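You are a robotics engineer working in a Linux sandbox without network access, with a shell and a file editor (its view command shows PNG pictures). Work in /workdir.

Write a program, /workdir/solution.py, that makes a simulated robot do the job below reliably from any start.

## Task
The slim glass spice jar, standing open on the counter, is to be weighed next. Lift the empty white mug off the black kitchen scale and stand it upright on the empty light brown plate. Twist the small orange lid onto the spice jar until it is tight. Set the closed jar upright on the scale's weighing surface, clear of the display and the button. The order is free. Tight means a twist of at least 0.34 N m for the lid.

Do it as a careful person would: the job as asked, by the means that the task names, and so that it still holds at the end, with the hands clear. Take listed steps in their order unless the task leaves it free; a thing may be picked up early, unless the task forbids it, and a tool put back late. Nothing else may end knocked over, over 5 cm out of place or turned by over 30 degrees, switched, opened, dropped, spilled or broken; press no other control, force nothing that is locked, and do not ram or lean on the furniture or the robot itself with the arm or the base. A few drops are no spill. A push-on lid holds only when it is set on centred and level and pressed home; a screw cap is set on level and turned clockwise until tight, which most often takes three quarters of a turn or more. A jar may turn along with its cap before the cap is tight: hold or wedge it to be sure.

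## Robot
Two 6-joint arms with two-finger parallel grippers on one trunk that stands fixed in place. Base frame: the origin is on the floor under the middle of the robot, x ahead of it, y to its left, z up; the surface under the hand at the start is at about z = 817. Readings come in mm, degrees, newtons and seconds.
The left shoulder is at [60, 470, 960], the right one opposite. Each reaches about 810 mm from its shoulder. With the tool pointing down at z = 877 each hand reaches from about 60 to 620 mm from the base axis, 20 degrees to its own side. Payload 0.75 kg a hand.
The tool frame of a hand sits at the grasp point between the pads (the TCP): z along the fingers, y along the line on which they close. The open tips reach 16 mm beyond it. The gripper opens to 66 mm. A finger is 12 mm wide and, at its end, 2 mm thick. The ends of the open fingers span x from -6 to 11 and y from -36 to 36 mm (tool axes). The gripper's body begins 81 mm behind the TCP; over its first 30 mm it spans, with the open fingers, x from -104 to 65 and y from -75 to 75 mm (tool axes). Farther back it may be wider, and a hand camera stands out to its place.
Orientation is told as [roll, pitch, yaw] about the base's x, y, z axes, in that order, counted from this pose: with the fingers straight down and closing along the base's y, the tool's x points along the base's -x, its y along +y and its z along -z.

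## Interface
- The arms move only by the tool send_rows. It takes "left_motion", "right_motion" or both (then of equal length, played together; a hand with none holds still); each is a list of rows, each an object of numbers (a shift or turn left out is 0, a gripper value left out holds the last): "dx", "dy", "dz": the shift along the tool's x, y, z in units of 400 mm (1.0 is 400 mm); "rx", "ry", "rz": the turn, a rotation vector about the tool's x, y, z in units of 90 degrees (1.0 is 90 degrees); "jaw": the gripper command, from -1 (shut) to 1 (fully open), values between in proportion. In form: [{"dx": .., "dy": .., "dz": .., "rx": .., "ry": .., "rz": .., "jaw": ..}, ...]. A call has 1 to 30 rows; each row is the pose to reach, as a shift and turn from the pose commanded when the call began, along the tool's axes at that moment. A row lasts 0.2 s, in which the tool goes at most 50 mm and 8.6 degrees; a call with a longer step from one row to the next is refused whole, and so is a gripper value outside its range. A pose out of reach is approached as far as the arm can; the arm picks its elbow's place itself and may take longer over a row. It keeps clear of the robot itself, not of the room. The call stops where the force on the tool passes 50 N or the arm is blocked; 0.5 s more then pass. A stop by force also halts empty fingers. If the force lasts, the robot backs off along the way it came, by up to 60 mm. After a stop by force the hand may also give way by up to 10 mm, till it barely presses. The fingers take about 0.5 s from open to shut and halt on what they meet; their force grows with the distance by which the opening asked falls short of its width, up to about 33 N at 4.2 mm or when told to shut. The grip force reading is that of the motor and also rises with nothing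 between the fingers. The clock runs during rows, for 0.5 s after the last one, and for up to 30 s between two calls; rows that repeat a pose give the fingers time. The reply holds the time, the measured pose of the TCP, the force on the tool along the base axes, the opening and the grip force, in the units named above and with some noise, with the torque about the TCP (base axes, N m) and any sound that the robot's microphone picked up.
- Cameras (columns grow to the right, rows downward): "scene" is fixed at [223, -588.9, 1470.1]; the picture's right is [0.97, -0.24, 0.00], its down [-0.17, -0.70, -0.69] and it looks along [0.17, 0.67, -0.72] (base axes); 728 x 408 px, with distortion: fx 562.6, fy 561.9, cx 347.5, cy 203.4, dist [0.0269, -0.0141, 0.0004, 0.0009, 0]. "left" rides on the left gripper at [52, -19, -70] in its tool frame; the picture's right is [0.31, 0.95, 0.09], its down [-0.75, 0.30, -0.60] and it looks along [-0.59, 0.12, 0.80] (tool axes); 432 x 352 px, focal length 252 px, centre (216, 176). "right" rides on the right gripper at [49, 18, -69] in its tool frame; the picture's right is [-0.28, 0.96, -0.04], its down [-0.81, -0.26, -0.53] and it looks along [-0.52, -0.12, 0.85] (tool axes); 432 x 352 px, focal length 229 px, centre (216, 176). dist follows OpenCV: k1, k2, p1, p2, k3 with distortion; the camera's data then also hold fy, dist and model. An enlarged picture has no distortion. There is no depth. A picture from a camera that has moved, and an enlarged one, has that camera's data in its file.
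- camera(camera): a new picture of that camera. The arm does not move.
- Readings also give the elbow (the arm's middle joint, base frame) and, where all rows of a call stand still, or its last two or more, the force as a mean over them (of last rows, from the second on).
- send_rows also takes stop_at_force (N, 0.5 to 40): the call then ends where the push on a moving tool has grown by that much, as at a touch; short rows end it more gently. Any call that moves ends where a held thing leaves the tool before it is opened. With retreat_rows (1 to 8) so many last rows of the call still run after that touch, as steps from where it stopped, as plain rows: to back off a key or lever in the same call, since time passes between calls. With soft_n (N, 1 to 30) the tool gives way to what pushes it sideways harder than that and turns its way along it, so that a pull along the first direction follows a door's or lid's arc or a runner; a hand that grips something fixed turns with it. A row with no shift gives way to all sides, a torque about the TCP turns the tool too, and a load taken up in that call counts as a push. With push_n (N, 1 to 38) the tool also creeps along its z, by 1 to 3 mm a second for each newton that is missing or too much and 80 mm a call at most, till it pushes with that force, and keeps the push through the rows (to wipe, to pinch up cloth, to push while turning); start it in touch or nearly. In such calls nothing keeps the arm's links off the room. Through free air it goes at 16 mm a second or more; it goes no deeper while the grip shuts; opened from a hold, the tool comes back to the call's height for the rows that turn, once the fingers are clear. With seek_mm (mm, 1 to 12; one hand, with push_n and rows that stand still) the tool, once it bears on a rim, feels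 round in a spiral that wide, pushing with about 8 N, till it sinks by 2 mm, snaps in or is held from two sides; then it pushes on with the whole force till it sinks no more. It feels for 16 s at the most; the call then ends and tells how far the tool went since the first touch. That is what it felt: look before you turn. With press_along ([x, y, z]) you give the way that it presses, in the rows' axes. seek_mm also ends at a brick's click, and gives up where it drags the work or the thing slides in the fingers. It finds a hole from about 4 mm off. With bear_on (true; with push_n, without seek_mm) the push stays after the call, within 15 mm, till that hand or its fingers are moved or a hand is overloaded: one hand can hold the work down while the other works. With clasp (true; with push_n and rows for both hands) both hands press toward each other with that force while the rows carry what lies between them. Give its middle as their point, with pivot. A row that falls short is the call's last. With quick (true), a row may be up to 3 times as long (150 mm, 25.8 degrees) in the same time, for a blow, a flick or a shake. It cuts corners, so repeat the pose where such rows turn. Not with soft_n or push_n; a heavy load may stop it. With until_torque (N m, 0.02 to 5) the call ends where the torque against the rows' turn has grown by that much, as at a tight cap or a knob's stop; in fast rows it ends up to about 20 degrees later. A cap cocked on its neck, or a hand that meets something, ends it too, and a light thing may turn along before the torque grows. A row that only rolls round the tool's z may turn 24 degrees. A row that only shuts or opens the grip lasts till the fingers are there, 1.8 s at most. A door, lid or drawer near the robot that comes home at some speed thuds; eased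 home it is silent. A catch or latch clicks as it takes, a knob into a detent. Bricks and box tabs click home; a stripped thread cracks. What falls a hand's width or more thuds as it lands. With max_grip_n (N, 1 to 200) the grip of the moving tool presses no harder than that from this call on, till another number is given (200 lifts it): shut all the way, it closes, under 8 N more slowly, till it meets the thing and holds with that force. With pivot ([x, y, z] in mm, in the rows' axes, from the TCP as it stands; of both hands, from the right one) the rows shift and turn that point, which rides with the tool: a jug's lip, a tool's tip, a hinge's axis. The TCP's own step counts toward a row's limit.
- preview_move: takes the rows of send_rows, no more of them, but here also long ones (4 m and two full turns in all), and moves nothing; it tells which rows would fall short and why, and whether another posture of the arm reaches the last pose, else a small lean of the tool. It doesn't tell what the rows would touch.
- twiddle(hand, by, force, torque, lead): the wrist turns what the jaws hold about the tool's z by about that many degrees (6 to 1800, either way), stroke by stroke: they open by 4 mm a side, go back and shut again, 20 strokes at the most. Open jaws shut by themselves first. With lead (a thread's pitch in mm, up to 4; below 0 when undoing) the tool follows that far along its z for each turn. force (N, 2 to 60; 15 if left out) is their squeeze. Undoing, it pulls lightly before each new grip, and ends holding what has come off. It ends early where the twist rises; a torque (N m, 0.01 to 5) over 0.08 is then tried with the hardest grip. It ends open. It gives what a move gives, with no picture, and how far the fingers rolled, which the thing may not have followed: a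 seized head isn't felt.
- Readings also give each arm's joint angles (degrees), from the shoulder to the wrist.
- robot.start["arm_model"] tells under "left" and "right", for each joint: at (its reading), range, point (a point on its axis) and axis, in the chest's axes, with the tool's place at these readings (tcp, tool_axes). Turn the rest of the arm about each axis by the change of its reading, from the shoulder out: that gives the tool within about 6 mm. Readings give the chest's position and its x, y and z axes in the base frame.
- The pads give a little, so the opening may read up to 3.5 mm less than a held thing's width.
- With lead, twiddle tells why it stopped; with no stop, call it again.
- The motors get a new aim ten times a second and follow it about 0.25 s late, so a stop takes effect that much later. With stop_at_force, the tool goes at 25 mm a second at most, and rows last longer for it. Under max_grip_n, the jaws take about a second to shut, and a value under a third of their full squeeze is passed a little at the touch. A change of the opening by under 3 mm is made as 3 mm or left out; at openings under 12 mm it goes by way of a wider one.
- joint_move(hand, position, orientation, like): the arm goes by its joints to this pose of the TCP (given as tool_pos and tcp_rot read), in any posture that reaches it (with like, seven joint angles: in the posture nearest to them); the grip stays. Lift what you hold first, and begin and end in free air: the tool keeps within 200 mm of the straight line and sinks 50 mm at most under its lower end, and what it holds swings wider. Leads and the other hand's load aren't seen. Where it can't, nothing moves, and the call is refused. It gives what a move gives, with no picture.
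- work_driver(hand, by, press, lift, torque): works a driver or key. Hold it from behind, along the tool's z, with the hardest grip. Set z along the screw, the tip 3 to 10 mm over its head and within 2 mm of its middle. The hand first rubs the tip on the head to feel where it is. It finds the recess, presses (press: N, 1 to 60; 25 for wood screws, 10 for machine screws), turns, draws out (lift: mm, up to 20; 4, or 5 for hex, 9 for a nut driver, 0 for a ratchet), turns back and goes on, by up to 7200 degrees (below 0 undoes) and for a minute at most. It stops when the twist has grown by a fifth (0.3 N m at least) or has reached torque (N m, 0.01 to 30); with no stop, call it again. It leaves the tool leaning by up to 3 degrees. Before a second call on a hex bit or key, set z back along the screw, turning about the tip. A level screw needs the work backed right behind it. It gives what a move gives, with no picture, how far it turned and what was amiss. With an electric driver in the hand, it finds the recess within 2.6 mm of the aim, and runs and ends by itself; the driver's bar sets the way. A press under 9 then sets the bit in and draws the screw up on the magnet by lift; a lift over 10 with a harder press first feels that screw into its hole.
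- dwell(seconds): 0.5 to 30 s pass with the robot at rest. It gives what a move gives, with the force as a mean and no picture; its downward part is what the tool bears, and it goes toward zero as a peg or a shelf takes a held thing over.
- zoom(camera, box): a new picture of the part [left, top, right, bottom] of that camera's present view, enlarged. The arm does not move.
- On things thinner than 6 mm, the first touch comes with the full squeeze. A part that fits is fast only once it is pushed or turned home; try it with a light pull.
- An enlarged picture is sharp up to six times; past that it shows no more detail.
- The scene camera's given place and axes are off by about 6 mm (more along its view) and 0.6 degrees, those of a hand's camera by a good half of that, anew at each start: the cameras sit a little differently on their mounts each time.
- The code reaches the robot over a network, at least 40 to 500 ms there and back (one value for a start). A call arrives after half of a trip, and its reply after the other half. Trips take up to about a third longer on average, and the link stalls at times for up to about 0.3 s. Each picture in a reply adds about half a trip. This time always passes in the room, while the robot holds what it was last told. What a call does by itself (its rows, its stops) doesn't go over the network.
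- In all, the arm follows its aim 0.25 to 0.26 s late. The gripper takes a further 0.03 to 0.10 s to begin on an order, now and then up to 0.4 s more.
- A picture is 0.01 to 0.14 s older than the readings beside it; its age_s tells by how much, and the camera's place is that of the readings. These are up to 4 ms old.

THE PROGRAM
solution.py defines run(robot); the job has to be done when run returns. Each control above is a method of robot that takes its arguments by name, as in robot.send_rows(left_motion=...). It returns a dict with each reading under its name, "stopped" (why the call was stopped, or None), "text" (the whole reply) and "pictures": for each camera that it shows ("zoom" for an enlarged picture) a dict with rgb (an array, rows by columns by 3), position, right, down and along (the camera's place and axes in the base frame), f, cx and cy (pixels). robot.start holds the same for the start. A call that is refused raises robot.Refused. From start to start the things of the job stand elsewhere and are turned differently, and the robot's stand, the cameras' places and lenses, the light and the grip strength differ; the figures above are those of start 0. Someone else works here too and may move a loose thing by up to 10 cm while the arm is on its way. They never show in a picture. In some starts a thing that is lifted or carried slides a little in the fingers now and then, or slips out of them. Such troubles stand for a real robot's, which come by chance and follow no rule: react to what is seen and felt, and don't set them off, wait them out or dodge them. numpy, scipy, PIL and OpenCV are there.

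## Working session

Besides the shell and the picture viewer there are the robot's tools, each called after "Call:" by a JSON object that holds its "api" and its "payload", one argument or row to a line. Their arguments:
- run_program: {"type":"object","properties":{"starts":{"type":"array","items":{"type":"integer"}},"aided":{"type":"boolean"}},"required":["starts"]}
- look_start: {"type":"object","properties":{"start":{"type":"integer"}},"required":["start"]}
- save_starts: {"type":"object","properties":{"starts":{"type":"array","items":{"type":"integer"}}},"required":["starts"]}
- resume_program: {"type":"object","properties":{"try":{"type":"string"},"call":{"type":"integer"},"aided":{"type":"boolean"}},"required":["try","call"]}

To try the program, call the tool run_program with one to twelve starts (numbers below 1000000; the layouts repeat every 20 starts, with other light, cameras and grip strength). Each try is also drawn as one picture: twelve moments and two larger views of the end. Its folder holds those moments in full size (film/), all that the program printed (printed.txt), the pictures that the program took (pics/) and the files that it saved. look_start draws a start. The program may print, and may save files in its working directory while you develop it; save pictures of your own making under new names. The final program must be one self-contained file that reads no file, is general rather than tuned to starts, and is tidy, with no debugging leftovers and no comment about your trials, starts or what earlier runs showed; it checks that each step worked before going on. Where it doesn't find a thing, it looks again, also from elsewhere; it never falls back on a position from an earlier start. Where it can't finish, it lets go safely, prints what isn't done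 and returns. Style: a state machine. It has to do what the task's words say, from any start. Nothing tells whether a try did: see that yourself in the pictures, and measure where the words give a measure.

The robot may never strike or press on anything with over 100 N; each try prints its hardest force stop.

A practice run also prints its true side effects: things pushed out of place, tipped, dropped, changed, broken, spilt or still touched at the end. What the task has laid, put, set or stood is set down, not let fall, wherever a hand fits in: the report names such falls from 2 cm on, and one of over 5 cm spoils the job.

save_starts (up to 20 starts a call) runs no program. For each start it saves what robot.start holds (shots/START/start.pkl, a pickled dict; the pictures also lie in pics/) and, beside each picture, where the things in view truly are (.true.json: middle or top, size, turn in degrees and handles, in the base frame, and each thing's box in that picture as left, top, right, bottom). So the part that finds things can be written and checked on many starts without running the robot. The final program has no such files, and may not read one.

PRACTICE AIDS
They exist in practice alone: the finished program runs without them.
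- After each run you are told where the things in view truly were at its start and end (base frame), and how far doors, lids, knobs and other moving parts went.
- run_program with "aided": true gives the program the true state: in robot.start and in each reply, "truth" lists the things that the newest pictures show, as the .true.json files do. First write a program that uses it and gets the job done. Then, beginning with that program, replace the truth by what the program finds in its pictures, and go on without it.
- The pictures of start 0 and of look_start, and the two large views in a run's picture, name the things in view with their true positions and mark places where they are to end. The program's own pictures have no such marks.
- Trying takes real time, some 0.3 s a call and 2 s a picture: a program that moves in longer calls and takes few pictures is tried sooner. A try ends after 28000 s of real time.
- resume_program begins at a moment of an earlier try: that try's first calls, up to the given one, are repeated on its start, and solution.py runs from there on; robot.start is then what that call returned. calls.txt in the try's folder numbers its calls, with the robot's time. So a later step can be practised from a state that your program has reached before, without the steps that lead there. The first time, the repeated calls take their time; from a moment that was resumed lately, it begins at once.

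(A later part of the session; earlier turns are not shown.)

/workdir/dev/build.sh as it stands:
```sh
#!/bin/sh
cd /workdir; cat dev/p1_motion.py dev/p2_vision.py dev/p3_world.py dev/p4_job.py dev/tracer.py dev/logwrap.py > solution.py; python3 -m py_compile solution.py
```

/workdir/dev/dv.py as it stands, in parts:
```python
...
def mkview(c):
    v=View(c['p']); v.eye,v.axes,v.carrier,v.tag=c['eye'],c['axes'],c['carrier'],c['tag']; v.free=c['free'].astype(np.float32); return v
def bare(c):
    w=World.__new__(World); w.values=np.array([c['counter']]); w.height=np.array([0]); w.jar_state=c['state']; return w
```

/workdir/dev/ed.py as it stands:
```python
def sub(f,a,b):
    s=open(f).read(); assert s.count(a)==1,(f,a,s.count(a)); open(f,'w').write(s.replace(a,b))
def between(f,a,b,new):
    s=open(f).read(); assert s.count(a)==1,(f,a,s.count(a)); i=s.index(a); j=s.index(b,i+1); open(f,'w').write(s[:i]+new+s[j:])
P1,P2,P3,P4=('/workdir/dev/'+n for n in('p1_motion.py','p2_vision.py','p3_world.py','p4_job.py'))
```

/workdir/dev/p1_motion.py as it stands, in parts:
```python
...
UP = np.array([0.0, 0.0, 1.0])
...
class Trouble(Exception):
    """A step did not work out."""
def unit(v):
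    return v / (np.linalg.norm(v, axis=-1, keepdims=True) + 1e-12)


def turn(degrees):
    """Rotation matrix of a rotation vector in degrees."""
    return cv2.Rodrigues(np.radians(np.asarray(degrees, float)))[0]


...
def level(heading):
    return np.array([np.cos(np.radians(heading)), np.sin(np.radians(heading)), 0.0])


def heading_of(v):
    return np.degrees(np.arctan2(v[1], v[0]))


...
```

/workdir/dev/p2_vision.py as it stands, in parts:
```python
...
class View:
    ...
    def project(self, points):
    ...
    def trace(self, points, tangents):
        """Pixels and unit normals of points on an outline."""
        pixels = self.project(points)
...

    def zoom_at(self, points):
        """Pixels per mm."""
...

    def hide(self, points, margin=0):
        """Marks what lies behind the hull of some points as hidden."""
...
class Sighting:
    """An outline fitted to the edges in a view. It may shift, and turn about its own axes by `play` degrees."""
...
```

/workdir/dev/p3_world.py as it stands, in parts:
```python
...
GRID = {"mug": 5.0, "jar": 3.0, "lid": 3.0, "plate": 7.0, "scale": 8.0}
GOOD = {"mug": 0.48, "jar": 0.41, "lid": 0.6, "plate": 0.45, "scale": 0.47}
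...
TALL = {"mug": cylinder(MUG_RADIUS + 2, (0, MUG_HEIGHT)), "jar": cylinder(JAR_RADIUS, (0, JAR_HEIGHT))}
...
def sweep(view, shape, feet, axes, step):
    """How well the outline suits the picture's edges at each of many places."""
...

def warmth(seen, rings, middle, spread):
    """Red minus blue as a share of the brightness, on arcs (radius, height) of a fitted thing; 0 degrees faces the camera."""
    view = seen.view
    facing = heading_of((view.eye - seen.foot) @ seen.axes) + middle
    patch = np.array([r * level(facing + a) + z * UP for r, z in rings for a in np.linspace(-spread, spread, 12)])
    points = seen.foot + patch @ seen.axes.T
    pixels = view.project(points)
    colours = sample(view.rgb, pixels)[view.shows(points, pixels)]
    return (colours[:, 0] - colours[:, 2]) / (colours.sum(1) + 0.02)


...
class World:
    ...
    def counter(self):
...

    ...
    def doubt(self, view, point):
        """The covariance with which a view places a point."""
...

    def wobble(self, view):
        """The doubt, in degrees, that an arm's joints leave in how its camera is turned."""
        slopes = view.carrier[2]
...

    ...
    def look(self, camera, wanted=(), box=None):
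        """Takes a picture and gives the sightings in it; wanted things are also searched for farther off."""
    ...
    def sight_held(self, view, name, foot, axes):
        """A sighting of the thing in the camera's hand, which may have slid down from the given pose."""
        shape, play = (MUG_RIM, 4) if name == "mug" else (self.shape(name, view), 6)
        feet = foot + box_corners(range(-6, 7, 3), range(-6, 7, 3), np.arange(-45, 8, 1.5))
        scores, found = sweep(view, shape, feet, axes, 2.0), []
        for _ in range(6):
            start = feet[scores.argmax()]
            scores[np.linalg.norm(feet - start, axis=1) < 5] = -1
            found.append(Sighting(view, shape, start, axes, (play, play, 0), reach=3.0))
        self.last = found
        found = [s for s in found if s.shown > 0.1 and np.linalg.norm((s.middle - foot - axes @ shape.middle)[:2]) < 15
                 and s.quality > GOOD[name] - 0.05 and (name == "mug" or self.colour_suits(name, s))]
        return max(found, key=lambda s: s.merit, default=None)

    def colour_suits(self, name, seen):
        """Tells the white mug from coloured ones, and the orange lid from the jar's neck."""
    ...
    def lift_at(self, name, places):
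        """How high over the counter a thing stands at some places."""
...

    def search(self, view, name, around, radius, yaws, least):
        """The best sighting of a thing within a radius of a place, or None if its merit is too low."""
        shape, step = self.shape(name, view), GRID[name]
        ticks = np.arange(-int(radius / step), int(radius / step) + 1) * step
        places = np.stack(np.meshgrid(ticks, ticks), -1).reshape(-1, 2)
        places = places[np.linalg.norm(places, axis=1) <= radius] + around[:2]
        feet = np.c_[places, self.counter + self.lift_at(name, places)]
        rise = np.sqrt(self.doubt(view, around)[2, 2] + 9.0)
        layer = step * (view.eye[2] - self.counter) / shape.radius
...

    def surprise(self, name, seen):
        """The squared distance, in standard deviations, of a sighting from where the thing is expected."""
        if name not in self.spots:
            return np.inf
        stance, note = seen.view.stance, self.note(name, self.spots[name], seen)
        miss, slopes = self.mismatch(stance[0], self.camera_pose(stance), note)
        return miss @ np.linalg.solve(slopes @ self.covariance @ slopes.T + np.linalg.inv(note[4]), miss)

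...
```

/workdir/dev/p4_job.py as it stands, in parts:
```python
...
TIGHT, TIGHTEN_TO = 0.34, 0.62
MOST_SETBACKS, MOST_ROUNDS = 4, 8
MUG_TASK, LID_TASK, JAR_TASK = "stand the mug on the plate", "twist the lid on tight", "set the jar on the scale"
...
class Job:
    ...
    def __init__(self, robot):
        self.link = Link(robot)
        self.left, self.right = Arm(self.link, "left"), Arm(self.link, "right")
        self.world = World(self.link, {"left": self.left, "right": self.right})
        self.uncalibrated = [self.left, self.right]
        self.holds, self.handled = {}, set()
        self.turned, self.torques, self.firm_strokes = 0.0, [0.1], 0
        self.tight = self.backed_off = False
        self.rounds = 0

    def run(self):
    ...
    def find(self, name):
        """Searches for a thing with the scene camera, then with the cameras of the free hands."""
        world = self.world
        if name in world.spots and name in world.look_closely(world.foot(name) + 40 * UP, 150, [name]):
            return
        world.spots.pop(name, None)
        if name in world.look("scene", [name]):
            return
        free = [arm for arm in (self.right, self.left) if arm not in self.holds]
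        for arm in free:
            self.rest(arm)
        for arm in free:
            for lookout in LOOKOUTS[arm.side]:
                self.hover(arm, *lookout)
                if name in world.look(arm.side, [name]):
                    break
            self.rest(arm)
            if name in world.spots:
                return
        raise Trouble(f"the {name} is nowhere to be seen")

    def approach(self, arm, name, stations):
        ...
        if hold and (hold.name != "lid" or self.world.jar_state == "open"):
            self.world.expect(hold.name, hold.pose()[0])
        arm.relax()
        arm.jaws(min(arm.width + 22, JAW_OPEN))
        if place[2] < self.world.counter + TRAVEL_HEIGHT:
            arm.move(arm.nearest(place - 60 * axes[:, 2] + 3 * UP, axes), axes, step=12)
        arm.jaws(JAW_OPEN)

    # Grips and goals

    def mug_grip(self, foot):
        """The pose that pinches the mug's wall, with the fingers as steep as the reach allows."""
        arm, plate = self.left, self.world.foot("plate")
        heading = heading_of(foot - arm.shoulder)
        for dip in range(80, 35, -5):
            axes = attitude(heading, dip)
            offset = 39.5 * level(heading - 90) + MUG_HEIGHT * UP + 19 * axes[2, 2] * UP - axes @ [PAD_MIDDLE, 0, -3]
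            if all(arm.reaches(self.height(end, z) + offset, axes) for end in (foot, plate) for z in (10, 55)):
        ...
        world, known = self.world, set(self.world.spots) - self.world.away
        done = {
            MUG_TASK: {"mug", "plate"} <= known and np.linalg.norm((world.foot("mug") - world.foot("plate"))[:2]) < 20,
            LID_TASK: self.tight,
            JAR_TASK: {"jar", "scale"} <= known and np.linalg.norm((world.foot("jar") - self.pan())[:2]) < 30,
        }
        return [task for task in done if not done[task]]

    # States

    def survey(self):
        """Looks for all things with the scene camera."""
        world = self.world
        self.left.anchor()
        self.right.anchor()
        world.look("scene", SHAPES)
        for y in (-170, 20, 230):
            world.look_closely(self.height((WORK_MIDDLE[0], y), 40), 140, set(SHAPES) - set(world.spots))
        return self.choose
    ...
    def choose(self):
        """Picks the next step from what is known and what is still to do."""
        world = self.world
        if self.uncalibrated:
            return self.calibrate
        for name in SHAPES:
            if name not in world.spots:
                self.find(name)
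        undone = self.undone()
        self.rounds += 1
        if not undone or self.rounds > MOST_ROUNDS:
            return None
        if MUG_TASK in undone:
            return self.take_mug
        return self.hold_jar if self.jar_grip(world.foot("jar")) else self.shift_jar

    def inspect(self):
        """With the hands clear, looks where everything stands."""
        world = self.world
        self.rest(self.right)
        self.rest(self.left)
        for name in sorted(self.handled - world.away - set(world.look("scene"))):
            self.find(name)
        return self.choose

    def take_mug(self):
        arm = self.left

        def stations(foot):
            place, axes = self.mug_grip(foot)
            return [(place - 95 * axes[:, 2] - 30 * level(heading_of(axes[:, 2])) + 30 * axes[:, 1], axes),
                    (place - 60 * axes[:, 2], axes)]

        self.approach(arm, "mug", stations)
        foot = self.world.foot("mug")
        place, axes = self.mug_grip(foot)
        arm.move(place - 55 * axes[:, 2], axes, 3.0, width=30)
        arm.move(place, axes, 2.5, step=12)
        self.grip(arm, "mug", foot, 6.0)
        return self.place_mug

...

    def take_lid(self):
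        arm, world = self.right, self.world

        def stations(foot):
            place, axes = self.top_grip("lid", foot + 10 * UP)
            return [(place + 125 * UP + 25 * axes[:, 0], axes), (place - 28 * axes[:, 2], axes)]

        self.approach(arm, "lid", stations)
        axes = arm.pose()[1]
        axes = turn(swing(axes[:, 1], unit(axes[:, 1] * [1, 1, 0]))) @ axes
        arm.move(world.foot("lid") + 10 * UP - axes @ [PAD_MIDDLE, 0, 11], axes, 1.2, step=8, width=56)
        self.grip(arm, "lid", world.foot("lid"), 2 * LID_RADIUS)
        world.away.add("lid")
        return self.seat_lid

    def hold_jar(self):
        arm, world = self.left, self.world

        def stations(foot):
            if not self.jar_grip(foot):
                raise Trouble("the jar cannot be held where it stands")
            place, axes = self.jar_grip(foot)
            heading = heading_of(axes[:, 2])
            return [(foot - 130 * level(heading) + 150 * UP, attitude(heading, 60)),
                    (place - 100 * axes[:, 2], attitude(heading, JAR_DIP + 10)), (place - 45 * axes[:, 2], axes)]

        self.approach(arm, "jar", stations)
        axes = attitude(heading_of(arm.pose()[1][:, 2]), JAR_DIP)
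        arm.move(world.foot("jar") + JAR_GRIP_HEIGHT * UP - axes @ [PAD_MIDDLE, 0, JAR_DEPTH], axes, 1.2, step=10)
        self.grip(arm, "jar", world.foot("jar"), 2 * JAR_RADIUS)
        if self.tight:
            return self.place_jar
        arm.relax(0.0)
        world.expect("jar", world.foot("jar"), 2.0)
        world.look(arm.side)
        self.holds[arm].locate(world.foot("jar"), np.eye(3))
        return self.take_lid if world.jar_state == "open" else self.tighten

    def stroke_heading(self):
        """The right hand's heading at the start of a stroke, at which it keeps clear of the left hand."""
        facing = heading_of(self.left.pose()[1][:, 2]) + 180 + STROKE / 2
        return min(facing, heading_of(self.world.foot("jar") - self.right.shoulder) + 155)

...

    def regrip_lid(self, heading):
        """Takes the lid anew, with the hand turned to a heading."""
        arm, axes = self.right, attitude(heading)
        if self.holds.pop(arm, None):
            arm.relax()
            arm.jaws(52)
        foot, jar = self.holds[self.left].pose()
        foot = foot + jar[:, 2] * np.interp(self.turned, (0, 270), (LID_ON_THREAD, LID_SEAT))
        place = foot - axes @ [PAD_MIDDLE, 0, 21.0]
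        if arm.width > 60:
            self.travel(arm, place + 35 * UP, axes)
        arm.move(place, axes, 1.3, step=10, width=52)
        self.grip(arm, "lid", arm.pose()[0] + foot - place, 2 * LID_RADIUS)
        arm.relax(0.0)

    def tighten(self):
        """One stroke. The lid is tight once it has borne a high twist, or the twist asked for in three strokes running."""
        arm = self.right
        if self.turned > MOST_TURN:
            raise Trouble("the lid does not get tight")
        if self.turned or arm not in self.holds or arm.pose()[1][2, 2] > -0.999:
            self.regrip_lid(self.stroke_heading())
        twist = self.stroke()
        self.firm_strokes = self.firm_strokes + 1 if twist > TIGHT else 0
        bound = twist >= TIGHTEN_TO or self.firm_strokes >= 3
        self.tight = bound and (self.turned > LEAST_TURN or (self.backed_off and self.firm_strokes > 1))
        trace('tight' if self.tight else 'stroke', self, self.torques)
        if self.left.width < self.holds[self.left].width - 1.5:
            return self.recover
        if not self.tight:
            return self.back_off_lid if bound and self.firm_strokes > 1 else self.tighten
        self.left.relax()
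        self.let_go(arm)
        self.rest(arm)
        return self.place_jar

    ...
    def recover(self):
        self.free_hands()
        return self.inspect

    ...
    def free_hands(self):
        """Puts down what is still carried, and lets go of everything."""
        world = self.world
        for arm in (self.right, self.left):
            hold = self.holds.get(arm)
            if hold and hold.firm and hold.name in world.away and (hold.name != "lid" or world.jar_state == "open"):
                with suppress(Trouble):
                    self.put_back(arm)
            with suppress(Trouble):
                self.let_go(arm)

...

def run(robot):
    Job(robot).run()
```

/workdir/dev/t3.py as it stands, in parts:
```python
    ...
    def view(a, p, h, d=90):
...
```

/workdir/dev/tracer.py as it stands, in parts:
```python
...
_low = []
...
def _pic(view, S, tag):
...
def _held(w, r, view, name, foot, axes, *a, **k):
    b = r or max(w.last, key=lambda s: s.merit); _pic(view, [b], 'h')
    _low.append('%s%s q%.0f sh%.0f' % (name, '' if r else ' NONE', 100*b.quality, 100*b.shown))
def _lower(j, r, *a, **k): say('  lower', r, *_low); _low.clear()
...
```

```bash
cd /workdir/dev && export OMP_NUM_THREADS=1; cp p3_world.py ../tmp/p3_base.py; cat > /tmp/e.py <<'E'
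from ed import *
between(P3,'    def search(self','    def surprise(','''    def candidates(self, view, name, around, radius, yaws, rise):
        """The places and axes within a radius where the thing's outline suits the picture best."""
        shape, step = self.shape(name, view), GRID[name]
        ticks = np.arange(-int(radius / step), int(radius / step) + 1) * step
        places = np.stack(np.meshgrid(ticks, ticks), -1).reshape(-1, 2)
        places = places[np.linalg.norm(places, axis=1) <= radius] + around[:2]
        feet = np.c_[places, self.counter + self.lift_at(name, places)]
        layer = step * (view.eye[2] - self.counter) / shape.radius
        layers = int(2 * rise / layer + 0.5)
        feet = np.vstack([feet + k * layer * UP for k in range(-layers, layers + 1)])
        half = np.array(view.free.shape[::-1]) / 2
        margin = 0.3 * shape.radius * view.zoom_at(feet + shape.middle)[:, None]
        feet = feet[np.all(np.abs(view.project(feet + shape.middle) - half) < half + np.minimum(margin, 40), axis=1)]
        scores = np.array([sweep(view, shape, feet, turn(yaw * UP), step) for yaw in yaws])
        best, rays = scores.max(0), unit(feet + shape.middle - view.eye)
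        for _ in range(6):
            if best.max(initial=0.0) < 0.15:
                break
            k = best.argmax()
            for flip in (0, 180) if name == "scale" else (0,):
                yield feet[k], turn((yaws[scores[:, k].argmax()] + flip) * UP)
            best[np.linalg.norm(rays - rays[k], axis=1) * np.linalg.norm(feet[k] - view.eye) < 1.5 * step] = 0

    def search(self, view, name, around, radius, yaws, least):
        """The best sighting of a thing within a radius of a place, or None if its merit is too low."""
        rise = np.sqrt(self.doubt(view, around)[2, 2] + 9.0)
        play = (self.wobble(view), self.wobble(view), 10 * (name == "scale"))

        def fits(starts):
            found = [Sighting(view, self.shape(name, view), *start, play, rise, 1.2 * GRID[name]) for start in starts]
            return [seen for seen in found if seen.shown > 0.45 and self.colour_suits(name, seen)]

        seen = best_of(fits(self.candidates(view, name, around, radius, yaws, rise)))
        if seen:
            upright = turn(heading_of(seen.axes[:, 0]) * UP)
            seen = best_of([seen] + fits((seen.foot + 0.6 * GRID[name] * level(way), upright) for way in range(0, 360, 72)))
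        return seen if seen and seen.merit > least else None

''')
sub(P3,'''        self.last = found
        found = [s for s in found if s.shown > 0.1''','''        found = [s for s in found if s.shown > 0.1''')
sub(P3,'''        return max(found, key=lambda s: s.merit, default=None)
''','''        return best_of(found)
''')
sub(P3,'''def warmth(''','''def best_of(sightings):
    return max(sightings, key=lambda seen: seen.merit, default=None)


def warmth(''')
sub('/workdir/dev/tracer.py','''    b = r or max(w.last, key=lambda s: s.merit); _pic(view, [b], 'h')
    _low.append('%s%s q%.0f sh%.0f' % (name, '' if r else ' NONE', 100*b.quality, 100*b.shown))''','''    _pic(view, [r] if r else [], 'h')
    _low.append('%s q%.0f sh%.0f' % (name, 100*r.quality, 100*r.shown) if r else name + ' NONE')''')
E
PYTHONPATH=. python3 /tmp/e.py; sh build.sh; cat > an41.py <<'E'
from dv import *
from multiprocessing import Pool
cv2.setNumThreads(1)
def one(f):
    o=[]
    for c in pickle.load(open(f,'rb')):
        if int(c['tag'].split('_')[2][:-1])<20 or 'jar' in c['away'] or 'mug' in c['away']: continue
        v=mkview(c); w=bare(c); w.doubt=lambda *a:np.eye(3); w.wobble=lambda v:.2*(c['cam']!='scene')
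        for n in('mug','scale','jar','lid'):
            if n not in c['est'] or n in c['away']: continue
            p,yaw=c['est'][n]; w.lift_at=lambda n,P:np.full(len(P),p[2]-c['counter'])
            s=w.search(v,n,p,13,[yaw],.2)
            o.append((n,c['tag'],s.merit if s else 0,np.linalg.norm((s.foot-p)[:2]) if s else 99))
            if n in TALL: v.hide(p+TALL[n])
    return o
A=sum(Pool(2).map(one,sorted(glob.glob('/workdir/tmp/views/02*.pkl'))),[])
for n in('mug','scale','jar','lid'):
    M=np.array([a[2:] for a in A if a[0]==n]); ok=M[:,0]>GOOD[n]
    print(n,len(M),ok.sum(),'merit %.3f'%M[M[:,0]>0,0].mean(),'err',np.percentile(M[ok,1],[50,75,90,95]))
E
python3 an41.py; P3=/workdir/tmp/p3_base.py python3 an41.py
```

```text
mug 305 143 merit 0.690 err [1.2 2.1 3.2 3.8]
scale 310 140 merit 0.661 err [2.3 3.6 5.2 6.5]
jar 308 195 merit 0.521 err [1.3 2.2 3.2 4.7]
lid 229 114 merit 0.704 err [1.2 2.3 3.5 4.2]
mug 305 137 merit 0.674 err [1.  2.1 3.3 3.9]
scale 310 138 merit 0.653 err [2.  3.3 4.6 6.5]
jar 308 191 merit 0.516 err [1.2 2.1 3.  4.6]
lid 229 114 merit 0.701 err [1.2 2.1 3.4 4.4]
```

```bash
cd /workdir/dev && cat > an42.py <<'E'
# slides of held things relative to the hand, from the truth
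import pickle,sys,glob,numpy as np
from scipy.spatial.transform import Rotation as Ro
out={}; N=set()
for d in sorted(sum((glob.glob('/workdir/runs/%s_start*'%p) for p in sys.argv[1:]),[])):
    try: L=pickle.load(open(d+'/log.pkl','rb'))
    except Exception: continue
    last={}; N.add(d.split('start')[1])
    for i,(n,kw,r) in enumerate(L):
        if 'left_tool_pos' not in r: continue
        for t in r.get('truth') or []:
            for name,side,lo,hi in(('enamel mug','left',1,9),('spice jar','left',30,44),('lid','right',30,39)):
                if t['name']!=name or (name=='enamel mug' and t['centre'][0]>555 and t['centre'][1]<-100): continue
                v=np.array(t['centre'])-r[side+'_tool_pos']; v=Ro.from_euler('xyz',r[side+'_tcp_rot'],degrees=True).inv().apply(v); w=r[side+'_grip_width']
                jaw=any('jaw' in x for x in kw.get(side+'_motion',[]))
                if name in last and last[name][1] and not jaw and np.linalg.norm(v-last[name][0])>5 and i-last[name][2]<4:
                    out.setdefault(name,[]).append('%s@%d:%.0f%s'%(d[15:17]+'_'+d.split('start')[1],i,np.linalg.norm(v-last[name][0]),'' if w>lo else '!'))
                last[name]=(v,lo<w<hi,i)
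print(len(N))
for k,v in out.items(): print(k,len(v),*v)
E
python3 an42.py '01[5-9]' '02[02-9]'
```

```text
56
enamel mug 12 15_23@28:30 15_23@30:8 15_23@31:9 15_23@63:19 15_26@30:5 15_29@33:6 15_35@32:24 16_32@33:7 16_32@41:6 16_48@41:17 17_47@32:5 19_42@46:7
spice jar 30 15_29@29:5 15_29@30:43 15_32@276:9 15_32@277:16 15_32@278:7 16_35@197:8 16_35@199:26 18_49@29:53 18_51@39:58 18_51@45:7 18_51@46:6 18_51@317:6 18_51@318:59 18_53@24:56 18_54@24:54 18_56@24:55 19_51@31:5 19_51@32:59 19_51@34:7 19_56@36:11 19_56@37:64 19_56@38:8 20_56@31:55 20_72@26:52 23_69@27:52 23_70@26:54 24_73@175:35 24_76@181:31 24_85@26:52 25_70@26:57
lid 14 15_29@79:6 15_32@134:10 17_44@95:10 17_52@95:8 18_49@98:5 18_53@91:7 18_57@90:5 20_72@98:9 22_52@88:8 22_64@88:10 24_73@87:7 25_74@85:6 25_74@89:7 25_84@93:10
```

```bash
cd /workdir/runs; for s in 73 76; do grep -A16 'tight turned' 024_start$s/show.txt | tail -n +2 | grep -E 'watch|lower' | cut -c1-130; echo; done
```

```text
176   watch jar q67 sh56 w 37.3 low -0 tilt 1 true 0 2 [4. 3.]
178   watch jar q67 sh57 w 37.3 low 32 tilt 1 true 32 2 [3. 3.]
180   watch jar q70 sh56 w 37.3 low 31 tilt 1 true 31 2 [4. 2.]
182   watch jar q68 sh53 w 37.3 low 32 tilt 1 true 31 2 [3. 3.]
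184   watch jar q71 sh56 w 37.3 low 32 tilt 1 true 32 2 [4. 3.]
186   watch jar q67 sh55 w 37.3 low 33 tilt 1 true 32 2 [3. 3.]
188   watch jar q73 sh55 w 37.3 low 33 tilt 1 true 33 2 [3. 3.]
190   watch jar q71 sh56 w 37.4 low 33 tilt 1 true 32 2 [2. 3.]
192   watch jar q68 sh55 w 37.4 low 32 tilt 1 true 31 1 [2. 3.]
199   lower 0.18755535992409023 11.2/3 8.0/0 4.9/6 1.4/3 0.3/4 0.3/6 0.2/5

182   watch jar q58 sh56 w 37.8 low 1 tilt 1 true 1 1 [-3.  2.]
184   watch jar q60 sh55 w 37.8 low 32 tilt 1 true 32 1 [-3.  2.]
186   watch jar q60 sh55 w 37.8 low 34 tilt 1 true 33 1 [-3.  2.]
188   watch jar q62 sh55 w 37.8 low 35 tilt 1 true 34 0 [-3.  2.]
190   watch jar q61 sh55 w 37.5 low 35 tilt 0 true 34 1 [-2.  2.]
192   watch jar q62 sh55 w 37.5 low 35 tilt 1 true 35 1 [-2.  2.]
194   watch jar q64 sh55 w 37.5 low 35 tilt 1 true 35 1 [-2.  2.]
197   watch jar q60 sh56 w 37.5 low 31 tilt 1 true 31 1 [-2.  2.]
202   lower 0.4533326935562627 8.6/4 5.7/4 1.1/4 0.5/6 0.5/9
```

```bash
cd /workdir/dev && cat > /tmp/e.py <<'E'
from ed import *
s=open(P1).read()
open(P1,'w').write('''"""Moves the mug from the scale to the plate, screws the lid onto the spice jar, and sets the jar on the scale.

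Arm moves an arm; View and Sighting fit the things' outlines to pictures; World keeps the things' places together
with the errors of the cameras and joints; Job is the state machine:

    survey -> choose -> calibrate -> choose
              choose -> take_mug -> place_mug -> inspect -> choose
              choose -> shift_jar -> inspect -> choose
              choose -> hold_jar -> take_lid -> seat_lid -> tighten (<-> back_off_lid) -> place_jar -> inspect -> choose
    any state in trouble -> recover -> inspect, and after too many setbacks -> give_up

Lengths are in mm, angles in degrees and torques in N m. A thing's "foot" is the middle of its underside.
"""
'''+s)
sub(P4,'''        for name in sorted(self.handled - world.away - set(world.look("scene"))):
            self.find(name)
        return self.choose
''','''        for name in sorted(self.handled - world.away - set(world.look("scene"))):
            self.find(name)
        return self.choose
''')
sub(P4,'''        raise Trouble(f"the {name} is nowhere to be seen")
''','''        if name == "jar" and world.jar_state == "closed" and not self.tight:
            world.jar_state = "open"
            world.away.discard("lid")
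            raise Trouble("the lid has not stayed on the jar")
        raise Trouble(f"the {name} is nowhere to be seen")
''')
for name,doc in (('take_mug',"The left hand pinches the mug's wall."),
  ('place_mug',"Carries the mug over the plate and stands it there."),
  ('take_lid',"The right hand takes the lid from above."),
  ('hold_jar',"The left hand takes the jar from the side and holds it on the counter."),
  ('seat_lid',"Sets the lid on the jar's neck; it is seated if it comes to rest as low as the thread."),
  ('place_jar',"Carries the closed jar over the weighing surface and stands it there."),
  ('recover',"Frees both hands for a new look at everything."),
  ('give_up',"Frees both hands and takes them away.")):
    sub(P4,'    def %s(self):\n'%name,'    def %s(self):\n        """%s"""\n'%(name,doc))
# order: helpers first, then the states in the order of the job
import re
s=open(P4).read(); i=s.index('    # States\n'); j=s.index('\n\ndef run(robot)')
parts=re.split(r'(?m)^(?=    def )',s[i:j]+'\n')[1:]
D={re.match(r'    def (\w+)',p).group(1):p.rstrip('\n')+'\n\n' for p in parts}
take=lambda *n:''.join(D.pop(k) for k in n)
head=s[:i].replace('    # Grips and goals\n',take('free_hands','put_back')+'    # Grips and goals\n')
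body='    # Working the lid\n\n'+take('stroke_heading','hook_on','twist','stroke','regrip_lid')+'    # States\n\n'+take('survey','choose','calibrate','inspect','take_mug','place_mug','shift_jar','hold_jar','take_lid','seat_lid','tighten','back_off_lid','place_jar','recover','give_up')
assert not D,D.keys()
open(P4,'w').write(head+body.rstrip('\n')+'\n'+s[j:])
sub(P4,'MOST_SETBACKS, MOST_ROUNDS = 4, 8','MOST_SETBACKS, MOST_ROUNDS = 8, 14')
E
PYTHONPATH=. python3 /tmp/e.py; cat > final.sh <<'E'
#!/bin/sh
cd /workdir; cat dev/p1_motion.py dev/p2_vision.py dev/p3_world.py dev/p4_job.py | grep -v "^ *trace(" > solution.py; python3 -m py_compile solution.py
E
sh final.sh; cd ..; wc -l solution.py; awk 'length>125' solution.py | wc -l; python3 -m pyflakes solution.py 2>&1 | head; grep -n "trace\|self.last\|print" solution.py
```

```text
1517 solution.py
4
python3.13: No module named pyflakes
335:    def trace(self, points, tangents):
477:        self.pixels, normals = view.trace(points, tangents @ self.axes.T)
552:            pixels, normals = view.trace(points, tangents @ axes.T)
576:    """How clearly a display stands out at one end of the fitted scale; mere print does not count."""
739:        return np.sqrt(np.trace(slopes[3:] @ self.covariance[np.ix_(offsets, offsets)] @ slopes[3:].T) / 3)
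900:            near = min(8.0 + 3.0 * np.sqrt(np.trace(self.doubt(view, around))), 120.0)
1005:                print(f"{state.__name__}: {trouble}")
1008:        print("Not done: " + "; ".join(self.undone()) if self.undone() else "The job is done.")
```

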